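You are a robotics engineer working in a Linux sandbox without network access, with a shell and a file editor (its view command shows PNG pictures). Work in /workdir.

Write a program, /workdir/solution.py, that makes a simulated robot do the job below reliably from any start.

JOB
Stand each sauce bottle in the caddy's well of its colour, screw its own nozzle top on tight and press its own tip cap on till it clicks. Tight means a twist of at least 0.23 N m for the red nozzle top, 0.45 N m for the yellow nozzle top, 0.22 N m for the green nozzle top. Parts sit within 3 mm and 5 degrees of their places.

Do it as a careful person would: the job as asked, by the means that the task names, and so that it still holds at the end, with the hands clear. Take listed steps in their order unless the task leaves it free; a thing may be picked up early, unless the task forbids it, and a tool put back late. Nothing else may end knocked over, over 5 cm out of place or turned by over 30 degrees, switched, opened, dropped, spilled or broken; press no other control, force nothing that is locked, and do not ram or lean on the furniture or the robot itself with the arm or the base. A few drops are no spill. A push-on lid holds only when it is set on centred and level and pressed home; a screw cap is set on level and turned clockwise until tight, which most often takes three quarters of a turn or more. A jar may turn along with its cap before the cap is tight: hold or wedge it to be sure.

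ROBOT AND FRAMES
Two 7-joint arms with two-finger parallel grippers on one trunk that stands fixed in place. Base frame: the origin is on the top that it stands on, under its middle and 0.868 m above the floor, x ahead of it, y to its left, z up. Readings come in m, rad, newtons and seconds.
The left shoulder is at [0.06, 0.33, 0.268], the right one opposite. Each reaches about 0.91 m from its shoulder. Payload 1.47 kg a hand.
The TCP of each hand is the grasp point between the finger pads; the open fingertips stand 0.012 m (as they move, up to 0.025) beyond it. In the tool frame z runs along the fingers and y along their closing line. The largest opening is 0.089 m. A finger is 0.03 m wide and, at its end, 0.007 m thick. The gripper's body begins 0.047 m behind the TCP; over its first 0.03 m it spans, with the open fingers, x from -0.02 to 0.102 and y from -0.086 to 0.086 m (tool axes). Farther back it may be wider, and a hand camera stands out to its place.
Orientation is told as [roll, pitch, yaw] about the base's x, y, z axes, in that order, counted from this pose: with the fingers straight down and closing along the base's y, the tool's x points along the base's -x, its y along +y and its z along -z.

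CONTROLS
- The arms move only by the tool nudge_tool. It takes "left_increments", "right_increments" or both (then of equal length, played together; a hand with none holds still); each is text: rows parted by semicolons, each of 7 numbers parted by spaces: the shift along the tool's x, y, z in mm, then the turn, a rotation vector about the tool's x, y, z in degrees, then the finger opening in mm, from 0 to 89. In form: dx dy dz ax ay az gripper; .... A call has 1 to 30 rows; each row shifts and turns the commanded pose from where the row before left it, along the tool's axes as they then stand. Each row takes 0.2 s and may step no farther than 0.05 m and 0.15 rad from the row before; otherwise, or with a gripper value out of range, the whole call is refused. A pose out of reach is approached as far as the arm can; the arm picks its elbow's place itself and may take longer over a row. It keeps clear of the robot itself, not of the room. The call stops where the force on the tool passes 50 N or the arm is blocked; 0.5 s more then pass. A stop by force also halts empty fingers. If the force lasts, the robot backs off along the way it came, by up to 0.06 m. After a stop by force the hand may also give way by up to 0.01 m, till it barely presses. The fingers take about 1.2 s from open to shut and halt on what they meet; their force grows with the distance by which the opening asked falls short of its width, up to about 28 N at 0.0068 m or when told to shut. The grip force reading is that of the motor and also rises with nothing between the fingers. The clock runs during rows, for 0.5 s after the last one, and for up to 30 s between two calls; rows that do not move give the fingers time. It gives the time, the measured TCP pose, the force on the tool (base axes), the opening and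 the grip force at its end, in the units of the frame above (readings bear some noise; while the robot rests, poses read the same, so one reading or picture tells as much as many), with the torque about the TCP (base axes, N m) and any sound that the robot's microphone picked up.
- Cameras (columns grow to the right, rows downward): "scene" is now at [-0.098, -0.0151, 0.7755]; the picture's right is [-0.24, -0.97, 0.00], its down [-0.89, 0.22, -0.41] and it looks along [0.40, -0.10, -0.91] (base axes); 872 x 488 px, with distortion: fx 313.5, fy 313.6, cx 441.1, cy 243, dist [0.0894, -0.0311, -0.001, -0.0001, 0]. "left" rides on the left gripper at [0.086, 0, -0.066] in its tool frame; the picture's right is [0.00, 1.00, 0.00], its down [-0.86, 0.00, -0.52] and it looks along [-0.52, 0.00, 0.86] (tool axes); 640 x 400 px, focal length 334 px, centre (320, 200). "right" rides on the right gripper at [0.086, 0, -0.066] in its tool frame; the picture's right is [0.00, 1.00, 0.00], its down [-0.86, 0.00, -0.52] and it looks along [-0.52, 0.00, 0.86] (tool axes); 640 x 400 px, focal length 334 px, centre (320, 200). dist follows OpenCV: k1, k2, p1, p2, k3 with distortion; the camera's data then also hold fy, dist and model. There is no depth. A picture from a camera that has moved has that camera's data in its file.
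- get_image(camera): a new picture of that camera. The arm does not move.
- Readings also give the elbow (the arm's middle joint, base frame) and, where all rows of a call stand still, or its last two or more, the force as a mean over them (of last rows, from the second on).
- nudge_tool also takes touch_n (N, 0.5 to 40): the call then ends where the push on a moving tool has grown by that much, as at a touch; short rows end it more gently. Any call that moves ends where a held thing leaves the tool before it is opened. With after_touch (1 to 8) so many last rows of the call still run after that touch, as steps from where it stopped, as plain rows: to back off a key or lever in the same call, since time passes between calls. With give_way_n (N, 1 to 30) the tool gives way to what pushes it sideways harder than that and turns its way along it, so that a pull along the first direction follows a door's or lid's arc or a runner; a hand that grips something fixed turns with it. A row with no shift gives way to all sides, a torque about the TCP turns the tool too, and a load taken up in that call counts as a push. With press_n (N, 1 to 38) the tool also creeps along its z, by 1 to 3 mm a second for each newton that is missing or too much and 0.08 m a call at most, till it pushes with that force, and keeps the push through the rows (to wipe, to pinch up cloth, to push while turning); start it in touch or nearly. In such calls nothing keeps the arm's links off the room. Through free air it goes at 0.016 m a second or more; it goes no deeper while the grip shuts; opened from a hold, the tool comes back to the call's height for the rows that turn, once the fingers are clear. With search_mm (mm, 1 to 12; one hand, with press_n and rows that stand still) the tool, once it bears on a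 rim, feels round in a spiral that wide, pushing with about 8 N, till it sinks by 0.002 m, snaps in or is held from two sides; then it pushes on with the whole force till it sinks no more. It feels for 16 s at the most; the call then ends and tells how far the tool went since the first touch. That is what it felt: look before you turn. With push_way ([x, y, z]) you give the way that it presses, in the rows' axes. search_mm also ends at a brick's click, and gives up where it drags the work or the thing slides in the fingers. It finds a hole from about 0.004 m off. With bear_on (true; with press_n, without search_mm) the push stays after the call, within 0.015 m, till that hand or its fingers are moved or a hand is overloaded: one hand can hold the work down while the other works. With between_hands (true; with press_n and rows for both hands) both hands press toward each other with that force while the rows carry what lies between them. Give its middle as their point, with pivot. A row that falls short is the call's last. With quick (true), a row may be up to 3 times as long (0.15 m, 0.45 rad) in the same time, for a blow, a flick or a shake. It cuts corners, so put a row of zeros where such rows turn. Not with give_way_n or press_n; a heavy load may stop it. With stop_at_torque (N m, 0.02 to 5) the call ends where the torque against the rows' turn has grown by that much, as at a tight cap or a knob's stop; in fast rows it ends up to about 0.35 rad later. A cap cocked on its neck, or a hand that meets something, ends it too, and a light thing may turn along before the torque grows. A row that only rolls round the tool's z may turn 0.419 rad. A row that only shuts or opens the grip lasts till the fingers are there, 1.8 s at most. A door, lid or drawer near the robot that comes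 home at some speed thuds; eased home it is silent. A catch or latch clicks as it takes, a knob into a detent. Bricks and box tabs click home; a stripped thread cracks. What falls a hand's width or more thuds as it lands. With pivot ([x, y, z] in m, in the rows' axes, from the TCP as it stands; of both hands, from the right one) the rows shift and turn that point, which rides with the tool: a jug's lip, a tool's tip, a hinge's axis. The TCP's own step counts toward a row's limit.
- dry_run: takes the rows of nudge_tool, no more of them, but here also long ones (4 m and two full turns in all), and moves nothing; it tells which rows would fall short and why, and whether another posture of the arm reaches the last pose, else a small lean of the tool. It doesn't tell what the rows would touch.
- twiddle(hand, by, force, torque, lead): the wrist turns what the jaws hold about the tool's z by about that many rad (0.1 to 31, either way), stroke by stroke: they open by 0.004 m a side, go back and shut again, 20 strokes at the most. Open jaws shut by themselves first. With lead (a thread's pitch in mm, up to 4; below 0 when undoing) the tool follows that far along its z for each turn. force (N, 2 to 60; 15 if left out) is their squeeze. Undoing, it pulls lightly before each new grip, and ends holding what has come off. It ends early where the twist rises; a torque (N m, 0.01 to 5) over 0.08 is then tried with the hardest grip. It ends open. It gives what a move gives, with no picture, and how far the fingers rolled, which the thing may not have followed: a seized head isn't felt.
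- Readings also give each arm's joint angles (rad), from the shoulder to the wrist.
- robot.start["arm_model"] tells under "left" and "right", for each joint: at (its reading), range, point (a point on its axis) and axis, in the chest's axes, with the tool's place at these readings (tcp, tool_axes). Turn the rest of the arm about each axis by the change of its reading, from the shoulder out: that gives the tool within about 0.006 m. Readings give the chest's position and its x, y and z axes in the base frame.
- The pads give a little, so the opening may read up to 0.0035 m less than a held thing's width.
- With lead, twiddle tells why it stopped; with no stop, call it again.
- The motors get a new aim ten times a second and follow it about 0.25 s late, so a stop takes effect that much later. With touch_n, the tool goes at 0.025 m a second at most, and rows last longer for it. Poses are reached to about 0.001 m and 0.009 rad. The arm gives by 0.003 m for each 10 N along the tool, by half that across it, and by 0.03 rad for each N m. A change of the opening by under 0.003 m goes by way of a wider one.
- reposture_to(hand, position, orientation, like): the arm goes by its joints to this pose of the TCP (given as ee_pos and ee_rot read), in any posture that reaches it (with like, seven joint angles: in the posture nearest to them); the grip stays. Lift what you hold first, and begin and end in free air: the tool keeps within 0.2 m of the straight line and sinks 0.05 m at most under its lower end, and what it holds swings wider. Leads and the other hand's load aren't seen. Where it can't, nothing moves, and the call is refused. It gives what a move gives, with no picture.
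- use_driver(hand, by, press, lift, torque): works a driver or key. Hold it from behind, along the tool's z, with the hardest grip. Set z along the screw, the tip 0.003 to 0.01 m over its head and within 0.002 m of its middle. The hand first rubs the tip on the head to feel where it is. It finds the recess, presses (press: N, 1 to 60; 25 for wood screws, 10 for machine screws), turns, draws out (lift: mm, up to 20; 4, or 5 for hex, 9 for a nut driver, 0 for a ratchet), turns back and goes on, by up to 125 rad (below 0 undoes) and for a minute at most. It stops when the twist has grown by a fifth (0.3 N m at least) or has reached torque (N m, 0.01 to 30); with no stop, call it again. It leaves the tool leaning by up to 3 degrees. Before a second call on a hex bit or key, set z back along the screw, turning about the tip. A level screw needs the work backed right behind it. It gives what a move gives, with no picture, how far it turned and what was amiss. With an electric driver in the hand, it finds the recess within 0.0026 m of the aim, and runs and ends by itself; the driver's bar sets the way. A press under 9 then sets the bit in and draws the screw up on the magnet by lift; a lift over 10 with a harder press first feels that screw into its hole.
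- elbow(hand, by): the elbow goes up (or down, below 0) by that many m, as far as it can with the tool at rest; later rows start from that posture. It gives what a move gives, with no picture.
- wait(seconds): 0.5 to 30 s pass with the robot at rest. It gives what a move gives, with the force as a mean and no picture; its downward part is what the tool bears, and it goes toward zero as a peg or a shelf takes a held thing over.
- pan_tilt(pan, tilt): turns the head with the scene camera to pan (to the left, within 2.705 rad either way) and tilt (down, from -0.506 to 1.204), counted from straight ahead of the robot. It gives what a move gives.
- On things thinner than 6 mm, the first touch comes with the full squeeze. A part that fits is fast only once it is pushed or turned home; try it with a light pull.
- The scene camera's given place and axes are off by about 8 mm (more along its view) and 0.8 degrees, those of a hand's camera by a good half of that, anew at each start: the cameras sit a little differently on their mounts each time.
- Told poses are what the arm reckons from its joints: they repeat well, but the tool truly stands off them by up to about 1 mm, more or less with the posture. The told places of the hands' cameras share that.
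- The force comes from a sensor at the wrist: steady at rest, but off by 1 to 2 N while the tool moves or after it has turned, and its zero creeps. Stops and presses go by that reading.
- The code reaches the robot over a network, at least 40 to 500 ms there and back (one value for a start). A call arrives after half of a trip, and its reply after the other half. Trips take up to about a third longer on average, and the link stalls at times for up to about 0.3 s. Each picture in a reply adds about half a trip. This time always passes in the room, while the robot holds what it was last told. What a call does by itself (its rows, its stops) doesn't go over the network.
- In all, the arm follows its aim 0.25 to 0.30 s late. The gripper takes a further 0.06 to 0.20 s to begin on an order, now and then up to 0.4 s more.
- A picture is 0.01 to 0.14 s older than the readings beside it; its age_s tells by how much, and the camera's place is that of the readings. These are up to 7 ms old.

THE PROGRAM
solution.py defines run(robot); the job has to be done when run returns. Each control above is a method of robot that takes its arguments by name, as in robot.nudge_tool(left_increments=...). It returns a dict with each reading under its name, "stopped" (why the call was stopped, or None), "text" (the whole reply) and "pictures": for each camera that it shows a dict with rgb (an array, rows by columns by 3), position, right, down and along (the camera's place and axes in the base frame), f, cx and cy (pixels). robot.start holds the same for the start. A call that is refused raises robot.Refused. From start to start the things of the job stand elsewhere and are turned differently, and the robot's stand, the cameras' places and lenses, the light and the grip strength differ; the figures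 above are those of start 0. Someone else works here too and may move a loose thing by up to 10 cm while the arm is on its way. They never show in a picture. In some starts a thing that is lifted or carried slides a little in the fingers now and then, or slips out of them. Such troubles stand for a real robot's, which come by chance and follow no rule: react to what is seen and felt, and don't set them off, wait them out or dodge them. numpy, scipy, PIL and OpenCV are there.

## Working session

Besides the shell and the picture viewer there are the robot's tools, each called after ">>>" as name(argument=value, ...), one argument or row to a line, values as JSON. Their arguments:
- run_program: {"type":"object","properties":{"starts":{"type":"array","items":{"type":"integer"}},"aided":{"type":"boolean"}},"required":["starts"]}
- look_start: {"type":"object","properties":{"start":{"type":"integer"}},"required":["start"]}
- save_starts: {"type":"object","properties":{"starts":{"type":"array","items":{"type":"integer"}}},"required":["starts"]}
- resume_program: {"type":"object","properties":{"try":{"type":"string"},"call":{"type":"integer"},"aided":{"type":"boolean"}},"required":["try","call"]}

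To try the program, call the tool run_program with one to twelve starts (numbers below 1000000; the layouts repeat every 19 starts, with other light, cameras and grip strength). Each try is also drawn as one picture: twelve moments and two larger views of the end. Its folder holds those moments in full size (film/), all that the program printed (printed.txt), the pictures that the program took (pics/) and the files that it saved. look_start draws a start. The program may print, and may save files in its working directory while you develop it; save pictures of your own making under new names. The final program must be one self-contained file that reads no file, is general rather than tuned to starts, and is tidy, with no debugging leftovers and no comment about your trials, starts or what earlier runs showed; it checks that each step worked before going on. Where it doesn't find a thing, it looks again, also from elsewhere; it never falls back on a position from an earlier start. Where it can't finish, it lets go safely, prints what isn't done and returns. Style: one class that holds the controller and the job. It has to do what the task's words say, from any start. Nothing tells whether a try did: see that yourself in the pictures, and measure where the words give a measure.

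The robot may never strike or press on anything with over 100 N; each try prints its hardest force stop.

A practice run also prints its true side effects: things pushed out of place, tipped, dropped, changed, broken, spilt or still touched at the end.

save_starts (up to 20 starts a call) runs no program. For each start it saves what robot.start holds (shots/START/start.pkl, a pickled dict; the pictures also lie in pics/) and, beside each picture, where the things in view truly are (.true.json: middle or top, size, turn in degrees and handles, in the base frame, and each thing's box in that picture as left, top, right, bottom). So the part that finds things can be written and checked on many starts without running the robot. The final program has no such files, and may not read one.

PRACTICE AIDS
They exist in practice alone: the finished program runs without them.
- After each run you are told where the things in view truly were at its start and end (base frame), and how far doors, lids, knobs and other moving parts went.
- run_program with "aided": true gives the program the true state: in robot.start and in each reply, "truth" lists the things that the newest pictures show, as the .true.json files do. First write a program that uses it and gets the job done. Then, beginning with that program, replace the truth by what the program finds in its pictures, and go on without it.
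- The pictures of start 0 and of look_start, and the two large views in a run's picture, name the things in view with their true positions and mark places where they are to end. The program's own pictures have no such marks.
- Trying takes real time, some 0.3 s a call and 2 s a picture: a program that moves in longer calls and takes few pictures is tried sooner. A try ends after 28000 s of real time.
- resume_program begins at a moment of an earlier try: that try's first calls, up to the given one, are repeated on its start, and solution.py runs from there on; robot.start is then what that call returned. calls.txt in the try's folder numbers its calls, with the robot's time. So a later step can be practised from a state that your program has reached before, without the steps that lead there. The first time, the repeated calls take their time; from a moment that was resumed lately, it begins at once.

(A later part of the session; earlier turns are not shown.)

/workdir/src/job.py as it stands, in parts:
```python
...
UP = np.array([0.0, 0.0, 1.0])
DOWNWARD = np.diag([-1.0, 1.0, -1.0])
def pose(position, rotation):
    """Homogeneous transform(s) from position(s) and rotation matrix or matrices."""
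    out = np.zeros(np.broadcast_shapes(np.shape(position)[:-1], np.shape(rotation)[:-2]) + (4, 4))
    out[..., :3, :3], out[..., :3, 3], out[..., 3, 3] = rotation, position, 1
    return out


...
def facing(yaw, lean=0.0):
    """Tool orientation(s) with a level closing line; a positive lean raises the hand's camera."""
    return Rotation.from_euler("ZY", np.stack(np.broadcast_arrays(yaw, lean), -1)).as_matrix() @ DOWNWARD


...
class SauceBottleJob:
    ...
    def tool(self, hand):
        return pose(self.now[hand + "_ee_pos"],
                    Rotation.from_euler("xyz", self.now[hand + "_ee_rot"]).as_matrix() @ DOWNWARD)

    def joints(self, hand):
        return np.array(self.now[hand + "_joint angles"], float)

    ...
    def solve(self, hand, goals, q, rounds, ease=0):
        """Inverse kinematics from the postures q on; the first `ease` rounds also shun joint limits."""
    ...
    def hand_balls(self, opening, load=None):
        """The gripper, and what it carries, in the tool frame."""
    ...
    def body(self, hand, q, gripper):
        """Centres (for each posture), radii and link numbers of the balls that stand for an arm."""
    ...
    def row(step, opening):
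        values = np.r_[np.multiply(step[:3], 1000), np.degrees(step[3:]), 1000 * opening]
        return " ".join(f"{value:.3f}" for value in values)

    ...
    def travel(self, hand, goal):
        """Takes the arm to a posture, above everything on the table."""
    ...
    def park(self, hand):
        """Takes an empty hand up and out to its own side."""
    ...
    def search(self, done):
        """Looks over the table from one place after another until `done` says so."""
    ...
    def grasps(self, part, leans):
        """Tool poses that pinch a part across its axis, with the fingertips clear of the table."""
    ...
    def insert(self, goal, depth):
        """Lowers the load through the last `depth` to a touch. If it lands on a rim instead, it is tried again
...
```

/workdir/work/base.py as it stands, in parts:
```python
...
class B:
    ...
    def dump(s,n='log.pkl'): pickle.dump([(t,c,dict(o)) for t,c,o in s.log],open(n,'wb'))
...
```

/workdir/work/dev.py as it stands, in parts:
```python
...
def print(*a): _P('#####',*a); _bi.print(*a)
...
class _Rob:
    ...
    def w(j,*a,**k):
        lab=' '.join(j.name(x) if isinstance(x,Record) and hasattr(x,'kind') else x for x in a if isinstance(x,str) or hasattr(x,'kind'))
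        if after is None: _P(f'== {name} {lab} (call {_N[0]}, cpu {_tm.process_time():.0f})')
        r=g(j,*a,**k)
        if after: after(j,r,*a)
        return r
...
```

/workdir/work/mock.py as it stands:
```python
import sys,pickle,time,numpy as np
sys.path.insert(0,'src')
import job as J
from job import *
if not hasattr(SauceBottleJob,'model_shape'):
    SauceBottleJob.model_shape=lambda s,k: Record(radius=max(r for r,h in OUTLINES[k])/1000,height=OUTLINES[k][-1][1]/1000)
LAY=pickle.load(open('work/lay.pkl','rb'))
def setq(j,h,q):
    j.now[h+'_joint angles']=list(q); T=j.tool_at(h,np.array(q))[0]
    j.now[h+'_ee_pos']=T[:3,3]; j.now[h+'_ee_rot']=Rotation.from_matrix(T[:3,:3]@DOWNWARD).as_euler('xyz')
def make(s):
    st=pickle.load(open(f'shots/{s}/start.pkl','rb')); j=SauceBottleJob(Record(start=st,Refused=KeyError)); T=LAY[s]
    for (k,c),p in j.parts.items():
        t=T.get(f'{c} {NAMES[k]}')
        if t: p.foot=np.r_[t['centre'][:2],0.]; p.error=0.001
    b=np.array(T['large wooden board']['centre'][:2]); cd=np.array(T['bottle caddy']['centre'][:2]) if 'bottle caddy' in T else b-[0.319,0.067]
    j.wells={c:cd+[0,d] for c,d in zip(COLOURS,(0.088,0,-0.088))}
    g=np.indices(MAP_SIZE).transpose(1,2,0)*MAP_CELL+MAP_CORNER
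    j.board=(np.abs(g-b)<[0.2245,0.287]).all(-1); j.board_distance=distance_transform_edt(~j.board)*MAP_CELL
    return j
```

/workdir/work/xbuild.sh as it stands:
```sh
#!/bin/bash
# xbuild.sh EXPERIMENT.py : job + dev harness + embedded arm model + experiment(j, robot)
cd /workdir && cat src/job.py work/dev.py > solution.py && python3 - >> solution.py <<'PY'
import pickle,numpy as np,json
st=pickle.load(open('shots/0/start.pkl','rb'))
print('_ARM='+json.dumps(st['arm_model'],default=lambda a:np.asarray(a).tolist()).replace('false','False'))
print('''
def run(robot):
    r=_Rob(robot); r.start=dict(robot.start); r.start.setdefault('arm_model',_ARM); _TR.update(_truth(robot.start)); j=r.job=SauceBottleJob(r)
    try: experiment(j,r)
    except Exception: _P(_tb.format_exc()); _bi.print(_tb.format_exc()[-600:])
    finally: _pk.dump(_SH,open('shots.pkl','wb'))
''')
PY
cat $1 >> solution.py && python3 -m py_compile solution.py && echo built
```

```bash
cd /workdir && sed -n 86,150p runs/024_start24/out.txt | cut -c1-260 | sed -E 's/F\[[^]]*\] T\[[^]]*\]//'; python work/shots.py 024_start22 1 1 | grep -E '^(38|39|40)[0-9] '
```

```text
== take red tip cap (call 74, cpu 34)
  75 [129.7|245] r repost dq=0.013 -> [0.2119, -0.4379, 0.2368] [-0.011, 0.48, -1.346]  w0.0359 q[-0.13, -0.81, -0.61, 2.57, -0.08, 1.63, -2.29] 
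  76 [131.7|249] r repost dq=0.010 -> [0.1733, -0.3157, 0.2113] [-0.004, 0.599, -0.267]  w0.0359 q[0.91, -1.12, -0.81, 2.7, -0.26, 1.84, -2.25] 
  77 dry_run right hand would fall short: row 1, 2, 3, 4 (row 1: the arm would meet the robot's body; short by 0.073 m and 0.0 rad; another posture of the arm reaches the last pose)
  78 [135.5|253] r repost dq=0.025 -> [0.1748, -0.3178, 0.2385] [0.028, -0.396, -3.053]  w0.0359 q[0.34, -0.97, -0.15, 2.7, -0.08, 1.8, 0.18] 
  79 [139.1|257] r repost dq=0.018 -> [0.1721, -0.311, 0.2107] [0.004, 0.604, 0.522]  w0.0359 q[-0.2, -0.84, 0.48, 2.71, 0.09, 1.76, 2.65] 
  80 dry_run right hand would fall short: row 1, 2, 3, 4 (row 1: the arm would meet the robot's body; short by 0.07 m and 0.0 rad; another posture of the arm reaches the last pose)
  81 [142.1|262] r repost dq=0.008 -> [0.174, -0.3108, 0.2197] [0.471, -0.255, 2.386]  w0.0359 q[0.04, -0.82, 0.19, 2.71, 0.03, 1.77, 0.82] 
  82 [145.0|265] r repost dq=0.004 -> [0.1744, -0.3115, 0.2202] [-0.475, -0.246, -1.855]  w0.0359 q[0.29, -0.81, -0.11, 2.7, -0.04, 1.77, -0.99] 
  83 [147.9|268] r repost dq=0.014 -> [0.1736, -0.3139, 0.2112] [0.005, 0.602, 0.0]  w0.0359 q[0.54, -0.79, -0.42, 2.7, -0.11, 1.77, -2.8] 
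  84 dry_run right hand would fall short: row 1, 2, 3, 4 (row 1: the arm would meet the robot's body; short by 0.154 m and 0.0 rad; another posture of the arm reaches the last pose)
  85 [154.7|281] r repost dq=0.076 -> [0.304, -0.4373, 0.2996] [-0.346, -0.85, -2.498]  w0.0359 q[1.19, -0.13, -1.27, 1.98, -0.34, 2.09, -0.53] 
  86 [157.2|283] r repost dq=0.007 -> [0.2134, -0.3613, 0.2448] [1.148, -0.087, 1.677]  w0.0359 q[1.64, 0.53, -1.77, 2.32, 0.02, 2.03, 0.93] 
  87 [159.6|286] r repost dq=0.076 -> [0.1732, -0.3143, 0.2104] [-0.002, 0.6, 0.002]  w0.0359 q[2.02, 1.27, -2.24, 2.65, 0.41, 2.01, 2.3] 
  88 dry_run right hand would fall short: row 1, 2, 3, 4 (row 1: the arm would meet the robot's body; short by 0.145 m and 0.0 rad; another posture of the arm reaches the last pose)
  89 [164.0|293] r repost dq=0.042 -> [0.2965, -0.3295, 0.2135] [0.586, 0.26, 1.086]  w0.0359 q[1.68, 0.78, -1.95, 2.29, 0.42, 1.84, 1.48] 
  90 [165.8|295] r repost dq=0.021 -> [0.4426, -0.346, 0.2611] [0.152, -0.421, 1.973]  w0.0359 q[1.39, 0.22, -1.7, 1.94, 0.41, 1.64, 0.73] 
  91 [168.1|298] r repost dq=0.012 -> [0.2717, -0.3768, 0.2088] [-1.037, -0.234, -2.818]  w0.0359 q[0.84, -0.55, -1.43, 2.37, 0.13, 1.7, -0.54] 
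  92 [170.4|301] r repost dq=0.016 -> [0.1696, -0.3227, 0.2091] [0.002, 1.0, -1.307]  w0.0359 q[0.29, -1.33, -1.17, 2.8, -0.15, 1.75, -1.81] 
  93 dry_run right hand would fall short: row 1, 2, 3, 4 (row 1: the arm would meet the robot's body; short by 0.117 m and 0.0 rad; another posture of the arm reaches the last pose)
  94 [172.4|304] r repost dq=0.003 -> [0.1973, -0.5323, 0.2995] [-0.309, 0.184, -3.072]  w0.0359 q[-0.4, -0.8, -0.59, 2.39, -0.07, 1.59, -0.9] 
  95 [174.3|306] r repost dq=0.034 -> [0.2414, -0.6868, 0.3482] [-0.002, -0.002, 2.042]  w0.0359 q[-1.07, -0.26, -0.03, 1.97, -0.0, 1.44, 0.0] 
== take red sauce bottle (call 95, cpu 45)
  96 [181.3|318] r repost dq=0.013 -> [0.3469, -0.3376, 0.2687] [-0.024, -0.299, 3.012]  w0.0359 q[-0.19, -0.39, 0.11, 2.28, 0.08, 1.56, 0.02] 
  97 [183.1|321] r repost dq=0.013 -> [0.1373, -0.1812, 0.2056] [0.002, -0.6, -2.356]  w0.0359 q[0.65, -0.52, 0.27, 2.58, 0.17, 1.68, 0.03] 
== pick right red sauce bottle (call 98, cpu 47)
  99 [184.8|323] r 1r [0.0, 0.0, 0.0, 0.0, 0.0, 0.0] g72  -> [0.138, -0.1815, 0.2053] [0.002, -0.6, -2.356]  w0.072 q[0.65, -0.52, 0.27, 2.58, 0.17, 1.68, 0.02] 
  100 [185.9|324] r 2r [15.6, -0.3, 22.7, 0.1, 0.0, 0.0] g72  -> [0.1371, -0.1811, 0.1784] [0.002, -0.602, -2.356]  w0.072 q[0.65, -0.49, 0.28, 2.63, 0.17, 1.59, 0.03] 
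  102 pic right
     seen right rb 0.92 e1.8 [-2  0  0]; rc 1.00 e1.0 [ 0  0 -1]; yt 0.99 e2.0 [1 1 0]; yc 0.87 e3.0 [ 1  1 -1]
  103 [191.3|331] r 15r [40.0, 0.4, 59.4, 0.1, 0.0, 0.0] g72 touch_n=4 -> [0.1376, -0.1816, 0.1064] [0.002, -0.602, -2.356]  w0.072 q[0.64, -0.33, 0.32, 2.74, 0.18, 1.32, 0.03] 
  104 [193.3|335] r 1r [0.0, 0.0, 0.0, 0.0, 0.0, 0.0] g0  -> [0.1379, -0.1814, 0.1065] [-0.005, -0.604, -2.358]  w0.0512 q[0.64, -0.32, 0.32, 2.74, 0.18, 1.32, 0.03] 
  105 [195.6|339] r 8r [-105.1, -0.8, -152.3, 0.0, 0.0, 0.0] g0  -> [0.137, -0.1815, 0.2912] [-0.004, -0.604, -2.358]  w0.0512 q[0.64, -0.58, 0.24, 2.37, 0.15, 1.94, 0.03]  INHAND [16, 0, 30] tilt 0
== set_down right (call 105, cpu 48)
  106 [198.5|344] r repost dq=0.013 -> [0.3073, -0.3746, 0.2962] [-0.051, -0.55, -2.857]  w0.0512 q[-0.07, -0.32, 0.02, 2.16, -0.12, 1.83, -0.32]  INHAND [16, 0, 30] tilt 4
  107 [200.3|347] r repost dq=0.013 -> [0.17, -0.6709, 0.2914] [-0.002, -0.604, 2.884]  w0.0512 q[-0.78, -0.07, -0.19, 1.96, -0.4, 1.72, -0.68]  INHAND [16, 0, 30] tilt 0
  110 pic right
     gauge [56.35 -0.   90.7 ] pitch -34.6 agree 0.64 score 0.51 red sauce bottle: err [-0.7  0.7 -0.9] true [0.166, -0.67, 0.258] tilt 0
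     seen right 
  111 [205.7|358] r 7r [93.5, 0.9, 135.5, -0.2, 0.0, 0.1] g0  -> [0.1701, -0.6729, 0.1269] [0.007, -0.602, 2.876]  w0.0512 q[-0.79, 0.12, -0.23, 2.23, -0.4, 1.27, -0.55]  INHAND [16, 1, 30] tilt 1
  112 [208.1|362] r 11r [17.9, -1.6, 26.8, 0.2, -0.1, -0.3] g0 touch_n=3 -> [0.1703, -0.6719, 0.1068] [0.003, -0.604, 2.878]  w0.0512 q[-0.79, 0.16, -0.23, 2.25, -0.4, 1.22, -0.53] STOP stopped in row 9 (right hand): the f
  113 [209.6|364] r 1r [0.0, 0.0, 0.0, 0.0, 0.0, 0.0] g72  -> [0.1704, -0.6718, 0.1068] [0.003, -0.604, 2.878]  w0.0725 q[-0.79, 0.16, -0.23, 2.25, -0.4, 1.22, -0.53] 
  114 [211.4|365] r 6r [-70.4, 0.3, -102.0, 0.0, 0.0, 0.0] g72  -> [0.1702, -0.6721, 0.2308] [0.003, -0.604, 2.878]  w0.0725 q[-0.76, -0.03, -0.23, 2.09, -0.4, 1.56, -0.62] 
== relay red tip cap (call 114, cpu 51)
== take red tip cap (call 114, cpu 51)
  115 [216.9|373] r repost dq=0.018 -> [0.2309, -0.4842, 0.2801] [-0.311, -0.105, -2.051]  w0.0725 q[0.22, -0.76, -0.59, 2.38, -0.4, 1.77, -1.24] 
  116 [218.8|376] r repost dq=0.036 -> [0.1732, -0.3155, 0.2114] [0.0, 0.604, -0.257]  w0.0725 q[1.23, -1.48, -0.97, 2.67, -0.4, 1.99, -1.87] 
  117 dry_run right hand would fall short: row 1, 2, 3, 4 (row 1: the arm would meet the robot's body; short by 0.064 m and 0.0 rad; another posture of the arm reaches the last pose)
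  118 [220.5|378] r repost dq=0.016 -> [0.1733, -0.3126, 0.2111] [-0.002, 0.599, 0.264]  w0.0725 q[1.21, -1.08, -0.8, 2.67, -0.34, 1.92, -2.49] 
  119 dry_run right hand would fall short: row 1, 2, 3, 4 (row 1: the arm would meet the robot's body; short by 0.155 m and 0.0 rad; another posture of the arm reaches the last pose)
  120 [222.3|380] r repost dq=0.011 -> [0.1728, -0.3158, 0.2107] [-0.004, 0.604, -0.267]  w0.0725 q[0.48, -0.85, -0.49, 2.72, -0.08, 1.76, -2.63] 
  121 dry_run right hand would fall short: row 1, 2, 3, 4 (row 1: the arm would meet the robot's body; short by 0.063 m and 0.0 rad; another posture of the arm reaches the last pose)
  122 [225.4|383] r repost dq=0.002 -> [0.1997, -0.3294, 0.2288] [-0.365, -0.215, -1.883]  w0.0725 q[0.27, -0.84, -0.15, 2.68, -0.11, 1.72, -1.01] 
  123 [228.1|386] r repost dq=0.008 -> [0.2237, -0.3352, 0.2469] [0.438, -0.122, 2.695]  w0.0725 q[0.06, -0.83, 0.2, 2.64, -0.13, 1.68, 0.61] 
  124 [231.2|388] r repost dq=0.016 -> [0.1719, -0.3111, 0.2106] [0.0, 0.604, 0.525]  w0.0725 q[-0.2, -0.84, 0.48, 2.71, 0.09, 1.76, 2.65] 
  125 dry_run right hand would fall short: row 1, 2, 3 (row 1: the arm would meet the robot's body; short by 0.027 m and 0.0 rad; another posture of the arm reaches the last pose)
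  126 [234.0|392] r repost dq=0.009 -> [0.3739, -0.1061, 0.3567] [-0.759, -0.612, 2.086]  w0.0725 q[0.31, -0.86, 0.09, 2.7, 0.98, 0.73, 1.14] 
  127 [236.5|394] r repost dq=0.027 -> [0.4446, -0.2567, 0.3538] [-1.171, -0.066, 1.936]  w0.0725 q[0.82, -0.89, -0.3, 2.7, 1.86, -0.32, -0.36] 
  128 [239.1|396] r repost dq=0.005 -> [0.1689, -0.3146, 0.21] [-0.004, -0.197, 2.878]  w0.0725 q[1.32, -0.92, -0.7, 2.68, 2.78, -1.35, -1.9] 
  129 dry_run right hand would fall short: row 1, 2, 3, 4 (row 1: the arm would meet the robot's body; short by 0.174 m and 0.0 rad; another posture of the arm reaches the last pose)
  130 [241.2|399] r repost dq=0.035 -> [0.4817, -0.476, 0.3862] [-0.977, 0.715, 1.822]  w0.0725 q[0.55, -0.71, -0.49, 2.44, 1.85, -0.44, -1.28] 
  131 [243.1|400] r repost dq=0.010 -> [0.515, -0.5579, 0.5022] [-0.879, 0.918, 2.136]  w0.0725 q[-0.28, -0.48, -0.24, 2.21, 0.92, 0.5, -0.63] 
  132 [245.0|402] r repost dq=0.044 -> [0.2407, -0.6873, 0.3478] [-0.002, -0.002, 2.04]  w0.0725 q[-1.06, -0.26, -0.04, 1.97, -0.01, 1.44, 0.01] 
##### Trouble: neither hand can get at the red tip cap.
== relay red tip cap (call 132, cpu 59)
385 right runs/024_start22/pics/432_right.png ['fetch', 'take', 'pick', 'snap']
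394 right runs/024_start22/pics/441_right.png ['line_up', 'two_views', 'view_from', 'snap']
397 right runs/024_start22/pics/445_right.png ['stand_bottle', 'line_up', 'two_views', 'snap']
402 right runs/024_start22/pics/450_right.png ['line_up', 'two_views', 'view_from', 'snap']
405 right runs/024_start22/pics/453_right.png ['stand_bottle', 'line_up', 'two_views', 'snap']
```

```bash
cd /workdir && cat > work/t14.py <<'E'
import sys,re,glob; sys.path.insert(0,'work')
from mock import *
np.set_printoptions(precision=3,suppress=True,linewidth=220)
j=make(5)
seen=set()
for f in sorted(glob.glob('runs/019*/out.txt')+glob.glob('runs/024*/out.txt')):
    L=open(f).read().split('\n'); last=None; what=''
    for l in L:
        if l.startswith('== take'): what=l.split('(')[0][8:]
        m=re.match(r'\s+(\d+) \[.*?\] ([lr]) .*-> \[(.*?)\] \[(.*?)\] F.* w([\d.]+) q\[(.*?)\]',l)
        if m: last=m
        d=re.search(r'dry_run (\w+) hand would fall short: row (.*?) \(row (\d): (.*?); short by ([\d.]+) m',l)
        if d and last:
            h=d[1]; pos=np.array(eval(last[3])); rot=np.array(eval(last[4])); q=np.array(eval(last[6]))
            key=(tuple(np.round(pos,2)),tuple(np.round(rot,1)),tuple(np.round(q,0)))
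            if key in seen or d[3]!='1': continue
            seen.add(key)
            kind='cap' if 'cap' in what else 'top' if 'top' in what else 'bottle'
            R=Rotation.from_euler('xyz',rot).as_matrix()@DOWNWARD
            g=j.grasps(Record(kind=kind,foot=np.zeros(3),axis=UP),[rot[1]])[0][2,3]
            z=g+float(d[5]); qq=q[None]
            for zz in np.linspace(pos[2],z,12): qq,ok=j.solve(h,pose(np.r_[pos[:2],zz],R)[None],qq,5)
            gr=j.hand_balls(0.036 if kind=='cap' else 0.062 if kind=='top' else 0.072)
            c,r,lk=j.body(h,qq,gr); c=c[0]; D=cdist(c,c)-r-r[:,None]
            out=[]
            for name,sel in (('l5',lk==5),('l6',lk==6),('cam',np.r_[np.zeros((lk<7).sum(),bool),gr[:,0]>=0.045]),('hand',np.r_[np.zeros((lk<7).sum(),bool),gr[:,0]<0.045])):
                out.append(name+str([int(1000*D[sel][:,lk==k].min()) for k in range(4)]))
            print(f[5:16],last[1],kind,pos[:2],f'z{z:.3f}',rot[1:],qq[0].round(1),d[4][8:22],*out)
E
python work/t14.py; grep -n -A28 'take red tip cap' runs/019_start24/out.txt | head -50 | sed -E 's/F\[[^]]*\] T\[[^]]*\]//' | cut -c1-220
```

```text
019_start20 36 top [ 0.164 -0.398] z0.171 [ 0.799 -1.833] [-0.2 -1.4 -1.2  2.8 -0.4  1.7 -1.7] would meet the l5[195, 126, 70, 37] l6[151, 106, 172, 214] cam[107, 44, 91, 232] hand[27, 33, 111, 204]
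019_start23 37 top [ 0.187 -0.34 ] z0.170 [ 0.602 -1.305] [ 0.4 -1.6 -1.1  2.9 -0.5  1.8 -1.5] would meet the l5[184, 117, 67, 37] l6[150, 93, 165, 210] cam[102, 42, 84, 235] hand[29, 32, 108, 191]
019_start23 39 top [ 0.186 -0.341] z0.170 [ 0.598 -1.313] [-0.3 -0.9 -0.4  2.9  0.1  1.5 -2.3] would meet the l5[197, 105, 63, 35] l6[150, 96, 135, 205] cam[102, 33, 37, 210] hand[28, 31, 84, 230]
019_start23 43 top [ 0.189 -0.332] z0.093 [0.6   0.785] [-0.3 -0.7  0.7  3.   0.1  1.3  2.5] would meet the l5[176, 86, 37, 34] l6[129, 81, 64, 201] cam[42, 35, 69, 235] hand[32, 60, 69, 261]
019_start23 47 top [ 0.188 -0.332] z0.093 [0.604 0.784] [ 1.6 -1.4 -1.3  2.8 -0.9  2.  -2.6] would meet the l5[193, 127, 71, 37] l6[130, 114, 173, 215] cam[42, 35, 92, 144] hand[32, 60, 168, 223]
019_start23 51 top [ 0.187 -0.34 ] z0.099 [-0.598  2.087] [-0.9 -0.6  0.3  3.   0.4  1.4  0.2] would meet the l5[157, 76, 59, 34] l6[124, 89, 91, 200] cam[135, 142, 157, 344] hand[30, 48, 67, 257]
019_start24 76 cap [ 0.171 -0.318] z0.109 [-0.599  2.358] [-0.3 -0.7 -0.1  3.   0.2  1.4  0.3] would meet the l5[163, 82, 56, 33] l6[119, 89, 113, 197] cam[125, 132, 168, 336] hand[22, 42, 75, 250]
019_start24 78 cap [ 0.171 -0.319] z0.109 [-0.604  2.356] [ 0.6 -1.3 -1.2  2.9 -0.6  1.6  1.1] would meet the l5[179, 102, 60, 34] l6[119, 94, 153, 202] cam[126, 133, 214, 308] hand[22, 42, 124, 230]
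019_start24 81 cap [ 0.173 -0.317] z0.108 [ 0.6   -0.524] [ 0.8 -1.1 -1.1  2.9 -0.5  1.5 -2.2] would meet the l5[192, 109, 63, 36] l6[129, 105, 159, 206] cam[36, 16, 73, 213] hand[25, 49, 152, 239]
019_start24 84 cap [ 0.171 -0.31 ] z0.106 [0.599 0.783] [-0.1 -0.7  0.7  2.9  0.2  1.4  2.6] would meet the l5[182, 87, 42, 34] l6[128, 84, 69, 202] cam[34, 15, 46, 213] hand[25, 50, 62, 253]
019_start24 91 cap [ 0.172 -0.318] z0.109 [ 0.597 -0.785] [ 0.7 -1.5 -1.3  2.9 -0.7  1.7 -1.8] would meet the l5[165, 107, 63, 35] l6[119, 93, 157, 204] cam[40, 21, 72, 213] hand[22, 42, 142, 217]
019_start24 94 cap [ 0.172 -0.318] z0.109 [-0.597  2.356] [ 0.2 -0.8 -0.6  3.  -0.1  1.4  0.7] would meet the l5[167, 93, 56, 33] l6[119, 84, 143, 197] cam[125, 132, 195, 332] hand[22, 42, 102, 246]
019_start24 99 cap [ 0.172 -0.319] z0.109 [ 0.604 -0.779] [ 0.3 -0.9 -0.8  3.  -0.2  1.4 -2.4] would meet the l5[170, 94, 57, 33] l6[119, 87, 147, 198] cam[40, 20, 52, 219] hand[22, 43, 128, 244]
019_start31 54 top [ 0.128 -0.409] z0.102 [-0.599  1.831] [-1.1 -0.6  0.   3.   0.1  1.4  0.1] would meet the l5[172, 93, 59, 34] l6[122, 97, 114, 200] cam[132, 139, 174, 342] hand[17, 45, 82, 254]
019_start31 57 top [ 0.128 -0.409] z0.101 [-0.6    1.831] [-0.5 -0.7 -0.7  3.  -0.3  1.4  0.5] would meet the l5[179, 101, 59, 34] l6[121, 95, 151, 201] cam[132, 139, 211, 338] hand[18, 45, 116, 252]
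019_start34 69 cap [ 0.122 -0.234] z0.098 [0.599 0.527] [ 1.4 -0.7 -0.8  2.9 -0.2  1.3 -2.6] would meet the l5[183, 106, 62, 35] l6[129, 102, 155, 203] cam[28, 15, 68, 216] hand[28, 57, 150, 258]
019_start34 71 cap [ 0.122 -0.234] z0.094 [0.602 0.522] [ 1.5 -0.7 -0.9  2.9 -0.3  1.3 -2.6] would meet the l5[183, 106, 62, 35] l6[128, 102, 156, 203] cam[26, 15, 75, 219] hand[28, 60, 156, 258]
024_start24 76 cap [ 0.173 -0.316] z0.105 [ 0.599 -0.267] [ 0.9 -1.  -1.1  2.9 -0.5  1.5 -2.3] would meet the l5[200, 115, 66, 37] l6[134, 112, 163, 208] cam[31, 13, 80, 206] hand[29, 55, 161, 244]
024_start24 79 cap [ 0.172 -0.311] z0.102 [0.604 0.522] [-0.2 -0.6  0.6  2.9  0.2  1.4  2.7] would meet the l5[185, 96, 52, 35] l6[133, 94, 81, 205] cam[29, 13, 37, 211] hand[30, 57, 74, 260]
024_start24 83 cap [ 0.174 -0.314] z0.186 [0.602 0.   ] [ 0.5 -0.8 -0.4  2.8 -0.1  1.7 -2.8] would meet the l5[254, 146, 78, 37] l6[182, 126, 173, 223] cam[96, 12, 61, 164] hand[38, 43, 110, 239]
024_start24 87 cap [ 0.173 -0.314] z0.177 [0.6   0.002] [ 2.   1.3 -2.2  2.7  0.5  1.9  2.3] would meet the l5[231, 131, 81, 37] l6[175, 120, 188, 228] cam[88, 6, 85, 148] hand[35, 42, 138, 202]
024_start24 92 cap [ 0.17  -0.323] z0.146 [ 1.    -1.307] [ 0.3 -1.3 -1.4  2.9 -0.4  1.6 -1.9] would meet the l5[171, 120, 68, 37] l6[122, 104, 167, 211] cam[82, 33, 83, 222] hand[21, 26, 115, 226]
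024_start24 118 cap [ 0.173 -0.313] z0.187 [0.599 0.264] [ 1.2 -1.1 -0.9  2.7 -0.4  1.9 -2.5] would meet the l5[250, 152, 81, 37] l6[182, 124, 193, 227] cam[96, 10, 84, 152] hand[38, 43, 130, 219]
024_start24 120 cap [ 0.173 -0.316] z0.095 [ 0.604 -0.267] [ 0.5 -0.6 -0.6  2.9 -0.2  1.3 -2.7] would meet the l5[182, 107, 62, 35] l6[129, 103, 156, 204] cam[25, 14, 67, 216] hand[28, 60, 148, 262]
024_start24 128 cap [ 0.169 -0.315] z0.204 [-0.197  2.878] [ 1.3 -0.9 -0.7  2.7  2.8 -1.3 -1.9] would meet the l5[254, 146, 83, 37] l6[170, 80, 106, 147] cam[161, 109, 160, 208] hand[37, 20, 82, 125]
024_start24 607 cap [ 0.169 -0.316] z0.203 [-0.192  2.62 ] [ 1.4 -1.1 -0.7  2.7  2.7 -1.4 -1.5] would meet the l5[245, 135, 80, 37] l6[167, 76, 101, 142] cam[154, 103, 142, 187] hand[33, 22, 72, 116]
024_start31 84 top [ 0.172 -0.34 ] z0.104 [-0.599  2.614] [-0.3 -0.6 -0.1  2.9  0.1  1.3  0.2] would meet the l5[179, 102, 62, 35] l6[131, 105, 128, 203] cam[141, 148, 186, 346] hand[26, 51, 93, 258]
024_start31 86 top [ 0.173 -0.34 ] z0.106 [-0.599  2.616] [-0.8 -0.6  0.5  2.9  0.3  1.4 -0.1] would meet the l5[178, 92, 62, 36] l6[132, 98, 92, 205] cam[142, 149, 152, 342] hand[26, 51, 61, 253]
024_start31 89 top [ 0.173 -0.34 ] z0.105 [ 0.604 -0.522] [ 0.8 -1.3 -1.3  2.9 -0.7  1.7 -2.1] would meet the l5[189, 121, 68, 37] l6[132, 110, 168, 211] cam[31, 13, 83, 197] hand[26, 52, 163, 229]
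024_start31 91 top [ 0.173 -0.34 ] z0.106 [ 0.6   -0.518] [ 0.3 -0.7 -0.7  2.9 -0.2  1.4 -2.7] would meet the l5[188, 108, 63, 35] l6[132, 105, 157, 204] cam[32, 12, 62, 210] hand[26, 51, 144, 257]
024_start31 94 top [ 0.171 -0.339] z0.110 [-0.401  2.616] [ 0.5 -1.2 -0.9  3.  -0.5  1.6  0.9] would meet the l5[181, 87, 54, 32] l6[115, 77, 142, 195] cam[130, 133, 202, 313] hand[25, 43, 110, 230]
024_start31 123 top [ 0.172 -0.344] z0.097 [-0.598  2.615] [ 0.9 -1.5 -1.3  2.9 -0.8  1.8  1.2] would meet the l5[178, 123, 69, 37] l6[129, 111, 170, 213] cam[142, 150, 240, 296] hand[28, 56, 146, 216]
024_start31 126 top [ 0.172 -0.344] z0.097 [ 0.602 -0.524] [ 0.9 -1.5 -1.4  2.8 -0.8  1.9 -2. ] would meet the l5[176, 125, 70, 37] l6[129, 111, 171, 213] cam[26, 13, 87, 188] hand[28, 56, 162, 211]
024_start31 128 top [ 0.173 -0.34 ] z0.186 [0.601 0.265] [ 1.1 -1.1 -0.8  2.7 -0.4  1.9 -2.6] would meet the l5[250, 151, 80, 37] l6[179, 120, 190, 227] cam[96, 10, 81, 142] hand[34, 38, 125, 217]
024_start31 151 top [ 0.173 -0.343] z0.096 [-0.604  2.618] [ 0.3 -0.7 -0.7  2.9 -0.2  1.3  0.5] would meet the l5[183, 107, 62, 35] l6[129, 103, 156, 204] cam[143, 150, 223, 346] hand[28, 57, 129, 260]
024_start31 158 top [ 0.174 -0.34 ] z0.060 [0.604 0.262] [-0.6 -0.5  0.8  3.   0.2  1.2  2.8] would meet the l5[156, 80, 35, 34] l6[119, 79, 61, 200] cam[9, 14, 57, 241] hand[28, 80, 84, 276]
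024_start31 162 top [ 0.169 -0.342] z0.206 [-0.199  2.615] [ 1.  -0.9 -0.7  2.7  2.8 -1.3 -2. ] would meet the l5[258, 151, 84, 37] l6[171, 82, 108, 149] cam[162, 110, 163, 212] hand[38, 21, 84, 128]
024_start31 171 top [ 0.173 -0.344] z0.099 [-0.595  2.621] [ 0.2 -0.6 -0.6  2.9 -0.2  1.3  0.4] would meet the l5[183, 106, 62, 35] l6[130, 103, 155, 203] cam[143, 150, 217, 346] hand[29, 56, 123, 260]
024_start31 178 top [ 0.174 -0.34 ] z0.090 [0.601 0.256] [-0.5 -0.6  0.6  2.9  0.2  1.3  2.8] would meet the l5[176, 91, 48, 35] l6[128, 89, 76, 203] cam[22, 12, 42, 219] hand[30, 63, 77, 265]
024_start34 69 cap [ 0.121 -0.235] z0.099 [0.599 0.53 ] [ 1.4 -0.7 -0.8  2.9 -0.2  1.4 -2.6] would meet the l5[183, 105, 61, 35] l6[128, 101, 155, 203] cam[27, 13, 66, 215] hand[26, 55, 148, 257]
86:== take red tip cap (call 74, cpu 28)
87-  75 [122.8|207] r repost dq=0.022 -> [0.2028, -0.4519, 0.2272] [-0.49, -0.012, -3.133]  w0.0359 q[-0.88, -0.66, -0.12, 2.61, 0.19, 1.6, -1.0] 
88-  76 [125.2|209] r repost dq=0.006 -> [0.1711, -0.3182, 0.2113] [0.005, -0.599, 2.358]  w0.0359 q[-0.31, -0.85, -0.08, 2.78, 0.18, 1.76, 0.42] 
89-  77 dry_run right hand would fall short: row 1, 2 (row 1: the arm would meet the robot's body; short by 0.077 m and 0.0 rad; no clear posture reaches the last pose from here)
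90-  78 [127.4|213] r repost dq=0.039 -> [0.1713, -0.3185, 0.2117] [0.002, -0.604, 2.356]  w0.0359 q[0.68, -1.34, -0.86, 2.77, -0.26, 1.8, 1.26] 
91-  79 dry_run right hand would fall short: row 1, 2 (row 1: the arm would meet the robot's body; short by 0.077 m and 0.0 rad; no clear posture reaches the last pose from here)
92-  80 [130.3|216] r repost dq=0.044 -> [0.1717, -0.3174, 0.2115] [-0.6, 0.0, -2.227]  w0.0359 q[0.7, -1.24, -0.82, 2.75, -0.23, 1.8, -0.45] 
93-  81 [133.0|219] r repost dq=0.015 -> [0.1728, -0.3171, 0.2111] [-0.002, 0.6, -0.524]  w0.0359 q[0.78, -1.2, -0.83, 2.73, -0.25, 1.81, -2.1] 
94-  82 dry_run right hand would fall short: row 1, 2 (row 1: the arm would meet the robot's body; short by 0.076 m and 0.0 rad; another posture of the arm reaches the last pose)
95-  83 [136.5|223] r repost dq=0.014 -> [0.1765, -0.319, 0.2378] [0.028, -0.321, -3.06]  w0.0359 q[0.35, -1.06, -0.16, 2.73, -0.1, 1.78, 0.2] 
96-  84 [139.9|226] r repost dq=0.005 -> [0.1713, -0.3096, 0.211] [-0.005, 0.599, 0.783]  w0.0359 q[-0.1, -0.92, 0.53, 2.74, 0.06, 1.75, 2.49] 
97-  85 dry_run right hand would fall short: row 1, 2 (row 1: the arm would meet the robot's body; short by 0.074 m and 0.0 rad; no clear posture reaches the last pose from here; it does with the tool turned by [-0.244, 
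98-  86 [143.4|231] r repost dq=0.008 -> [0.1748, -0.3251, 0.2224] [0.021, -0.318, 2.958]  w0.0359 q[0.07, -1.07, -0.07, 2.79, -0.01, 1.74, 0.23] 
99-  87 reposture_to REFUSED it found no way there; nothing moved {'hand': 'right', 'position': [0.17004661787936948, -0.3193185505498797, 0.2109834195958267], 'orientation': [6.38378239159465e-14, 0.5999999999999535, -1
100-##### Trouble: reposture_to was refused: it found no way there; nothing moved.
101-== relay red tip cap (call 87, cpu 29)
102:== take red tip cap (call 87, cpu 29)
103-  88 [146.0|234] r repost dq=0.003 -> [0.1713, -0.3184, 0.211] [0.0, -0.601, 2.353]  w0.0359 q[-0.32, -0.85, -0.08, 2.78, 0.18, 1.76, 0.42] 
104-  89 dry_run right hand would fall short: row 1, 2 (row 1: the arm would meet the robot's body; short by 0.077 m and 0.0 rad; no clear posture reaches the last pose from here)
105-  90 [148.7|237] r repost dq=0.010 -> [0.1735, -0.3672, 0.2388] [-0.378, 0.082, -2.246]  w0.0359 q[0.33, -1.26, -0.59, 2.71, -0.23, 1.83, -0.77] 
106-  91 [150.5|239] r repost dq=0.031 -> [0.1715, -0.3181, 0.2107] [0.0, 0.597, -0.785]  w0.0359 q[0.84, -1.53, -0.93, 2.76, -0.35, 1.87, -1.68] 
107-  92 dry_run right hand would fall short: row 1, 2 (row 1: the arm would meet the robot's body; short by 0.077 m and 0.0 rad; no clear posture reaches the last pose from here)
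108-  93 [153.3|242] r repost dq=0.040 -> [0.184, -0.3273, 0.2418] [-0.508, -0.098, -2.644]  w0.0359 q[0.48, -1.21, -0.66, 2.71, -0.14, 1.78, -0.2] 
109-  94 [155.3|244] r repost dq=0.024 -> [0.1716, -0.3181, 0.2108] [-0.002, -0.597, 2.356]  w0.0359 q[0.18, -0.98, -0.49, 2.79, 0.0, 1.72, 0.77] 
110-  95 dry_run right hand would fall short: row 1, 2 (row 1: the arm would meet the robot's body; short by 0.077 m and 0.0 rad; no clear posture reaches the last pose from here)
111-  96 [158.2|247] r repost dq=0.004 -> [0.1713, -0.3096, 0.211] [-0.002, 0.602, 0.787]  w0.0359 q[-0.1, -0.92, 0.53, 2.74, 0.06, 1.75, 2.48] 
112-  97 dry_run right hand would fall short: row 1, 2 (row 1: the arm would meet the robot's body; short by 0.074 m and 0.0 rad; another posture of the arm reaches the last pose)
113-  98 [161.8|251] r repost dq=0.006 -> [0.1756, -0.3181, 0.2219] [0.016, -0.382, 3.119]  w0.0359 q[0.1, -0.98, -0.03, 2.76, 0.0, 1.74, 0.11] 
114-  99 [165.3|254] r repost dq=0.011 -> [0.1715, -0.3185, 0.2106] [0.005, 0.604, -0.779]  w0.0359 q[0.32, -1.04, -0.61, 2.78, -0.06, 1.73, -2.27] 
115-  100 dry_run right hand would fall short: row 1, 2 (row 1: the arm would meet the robot's body; short by 0.077 m and 0.0 rad; no clear posture reaches the last pose from here)
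116-##### Trouble: there is no room for the hand.
117-== stand_bottle green sauce bottle (call 100, cpu 31)
118-== take green sauce bottle (call 100, cpu 31)
119-  101 [170.4|263] r repost dq=0.014 -> [0.3021, -0.1774, 0.2396] [-0.164, 0.157, -0.795]  w0.0359 q[0.84, -0.5, -0.31, 2.43, -0.02, 1.38, -1.77] 
120-  102 [171.9|266] r repost dq=0.111 -> [0.1597, 0.1308, 0.2021] [-0.005, -0.005, -0.522]  w0.0359 q[1.28, 0.04, 0.08, 2.07, -0.01, 1.04, -1.26] 
121-== pick right green sauce bottle (call 103, cpu 34)
122-  104 [173.7|267] r 1r [0.0, 0.0, 0.0, 0.0, 0.0, 0.0] g72  -> [0.1609, 0.1302, 0.2023] [0.0, -0.002, -0.522]  w0.072 q[1.28, 0.03, 0.08, 2.08, -0.0, 1.03, -1.26] 
123-  105 [174.7|268] r 2r [0.3, -0.4, 28.2, 0.0, 0.1, 0.1] g72  -> [0.1602, 0.1293, 0.1741] [0.0, -0.002, -0.522]  w0.072 q[1.28, 0.06, 0.08, 2.13, -0.01, 0.95, -1.26] 
124-  107 pic right
125-     seen right rt 1.00 e2.7 [-1  1  0]; yb 0.86 e4.7 [ 0  1 -1]; gb 0.70 e3.4 [-1 -1 -1]
126-  108 [180.0|274] r 14r [-0.1, 0.1, 66.0, 0.0, 0.1, 0.1] g72 touch_n=4 -> [0.1598, 0.1299, 0.1079] [-0.002, 0.004, -0.526]  w0.072 q[1.26, 0.17, 0.09, 2.21, -0.02, 0.77, -1.25] 
127-  109 [182.0|278] r 1r [0.0, 0.0, 0.0, 0.0, 0.0, 0.0] g0  -> [0.1598, 0.1299, 0.108] [0.0, 0.004, -0.526]  w0.0517 q[1.26, 0.17, 0.09, 2.21, -0.02, 0.77, -1.25] 
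128-  110 [184.3|281] r 8r [0.7, 0.0, -185.0, 0.0, 0.0, 0.0] g0  -> [0.1602, 0.1299, 0.2935] [0.0, 0.004, -0.526]  w0.0517 q[1.23, -0.03, 0.13, 1.88, 0.01, 1.28, -1.26]  INHAND [-1, 0, 35] tilt 0
129-== line_up green sauce bottle (call 110, cpu 35)
130-  111 [187.1|285] r repost dq=0.035 -> [0.2788, -0.1134, 0.3799] [0.087, -0.126, -0.856]  w0.0517 q[1.2, -0.64, -0.2, 2.17, -0.27, 1.55, -1.26]  INHAND [-1, 1, 35] tilt 9
```

```bash
cd /workdir && cat > work/x2.py <<'E'
def experiment(j,r):
    import re
    j.park('left')
    q=j.solve('right',pose(np.array([0.36,-0.33,0.32]),facing(np.pi))[None],np.array([[0,-0.2,0,2.1,0,1.2,0.]]),40)[0][0]
    j.travel('right',q)
    here=j.tool('right'); out=[]
    for op in (0.03,0.062):
      for z in (0.025,0.06,0.11,0.17,0.24):
        for lean in (-0.9,-0.6,-0.3,0,0.3,0.6,0.9):
          for dy in np.radians([-170,-150,-120,-90,-60,-30,0,30,60,90,120,150,170]):
            if op>0.05 and z not in (0.025,0.11): continue
            R1=facing(np.pi+dy); R=facing(np.pi+dy,lean)
            steps=[np.r_[0,0,0,Rotation.from_matrix(here[:3,:3].T@R1).as_rotvec()],np.r_[0,0,0,Rotation.from_matrix(R1.T@R).as_rotvec()],np.r_[np.array([0,0,z-here[2,3]])@R,0,0,0],np.r_[np.array([-0.3,0,0])@R,0,0,0]]
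            t=r.r.dry_run(right_increments='; '.join(j.row(s,op) for s in steps))['text']
            out.append((op,z,lean,dy,t))
    _pk.dump((here,j.joints('right'),out),open('dry.pkl','wb'))
E
work/xbuild.sh work/x2.py; python work/shots.py 024_start22 1 2 394 397 402 405
```

```text
built
```

>>> run_program(
  starts=[5],
  aided=true,
)

```text
start 5: the program ran to its end; ended at 39 s after 641 calls; force stops 0; side effects: none; picture: runs/025_start5/film.png
truly, at the start (base frame, m): red sauce bottle middle [0.136, -0.185, 0.073], turned 6.0 degrees; yellow sauce bottle middle [0.318, 0.096, 0.073], turned -12.0 degrees; green sauce bottle middle [0.161, 0.13, 0.073], turned 33.0 degrees; red nozzle top middle [0.188, -0.058, 0.025], turned 81.0 degrees; red tip cap middle [0.167, -0.314, 0.011], turned 45.0 degrees; yellow nozzle top middle [0.213, -0.569, 0.025], turned 37.0 degrees; yellow tip cap middle [0.201, -0.264, 0.011], turned 7.0 degrees; green nozzle top middle [0.273, -0.705, 0.025], turned 123.0 degrees; green tip cap middle [0.265, -0.448, 0.011], turned 140.0 degrees; fork middle [0.498, -0.134, 0.022], turned 20.0 degrees; bottle caddy middle [0.285, -0.23, 0.026], turned -90.0 degrees; fork middle [0.59, -0.021, 0.025], turned 68.0 degrees; slotted spoon middle [0.53, -0.247, 0.022], turned -105.0 degrees; large wooden board middle [0.605, -0.163, 0.006], turned -90.0 degrees; fork middle [0.641, -0.002, 0.022], turned 144.0 degrees; fork middle [0.658, -0.125, 0.022], turned -34.0 degrees
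truly, at the end (base frame, m): red sauce bottle middle [0.136, -0.185, 0.073], turned 6.0 degrees; yellow sauce bottle middle [0.318, 0.096, 0.073], turned -12.0 degrees; green sauce bottle middle [0.161, 0.13, 0.073], turned 33.0 degrees; red nozzle top middle [0.188, -0.058, 0.025], turned 81.0 degrees; red tip cap middle [0.167, -0.314, 0.011], turned 45.0 degrees; yellow nozzle top middle [0.213, -0.569, 0.025], turned 37.0 degrees; yellow tip cap middle [0.201, -0.264, 0.011], turned 7.0 degrees; green nozzle top middle [0.273, -0.705, 0.025], turned 123.0 degrees; green tip cap middle [0.265, -0.448, 0.011], turned 140.0 degrees; bottle caddy middle [0.285, -0.23, 0.026], turned -90.0 degrees; slotted spoon middle [0.53, -0.247, 0.022], turned -105.0 degrees; fork middle [0.498, -0.134, 0.022], turned 20.0 degrees; large wooden board middle [0.605, -0.163, 0.006], turned -90.0 degrees
```

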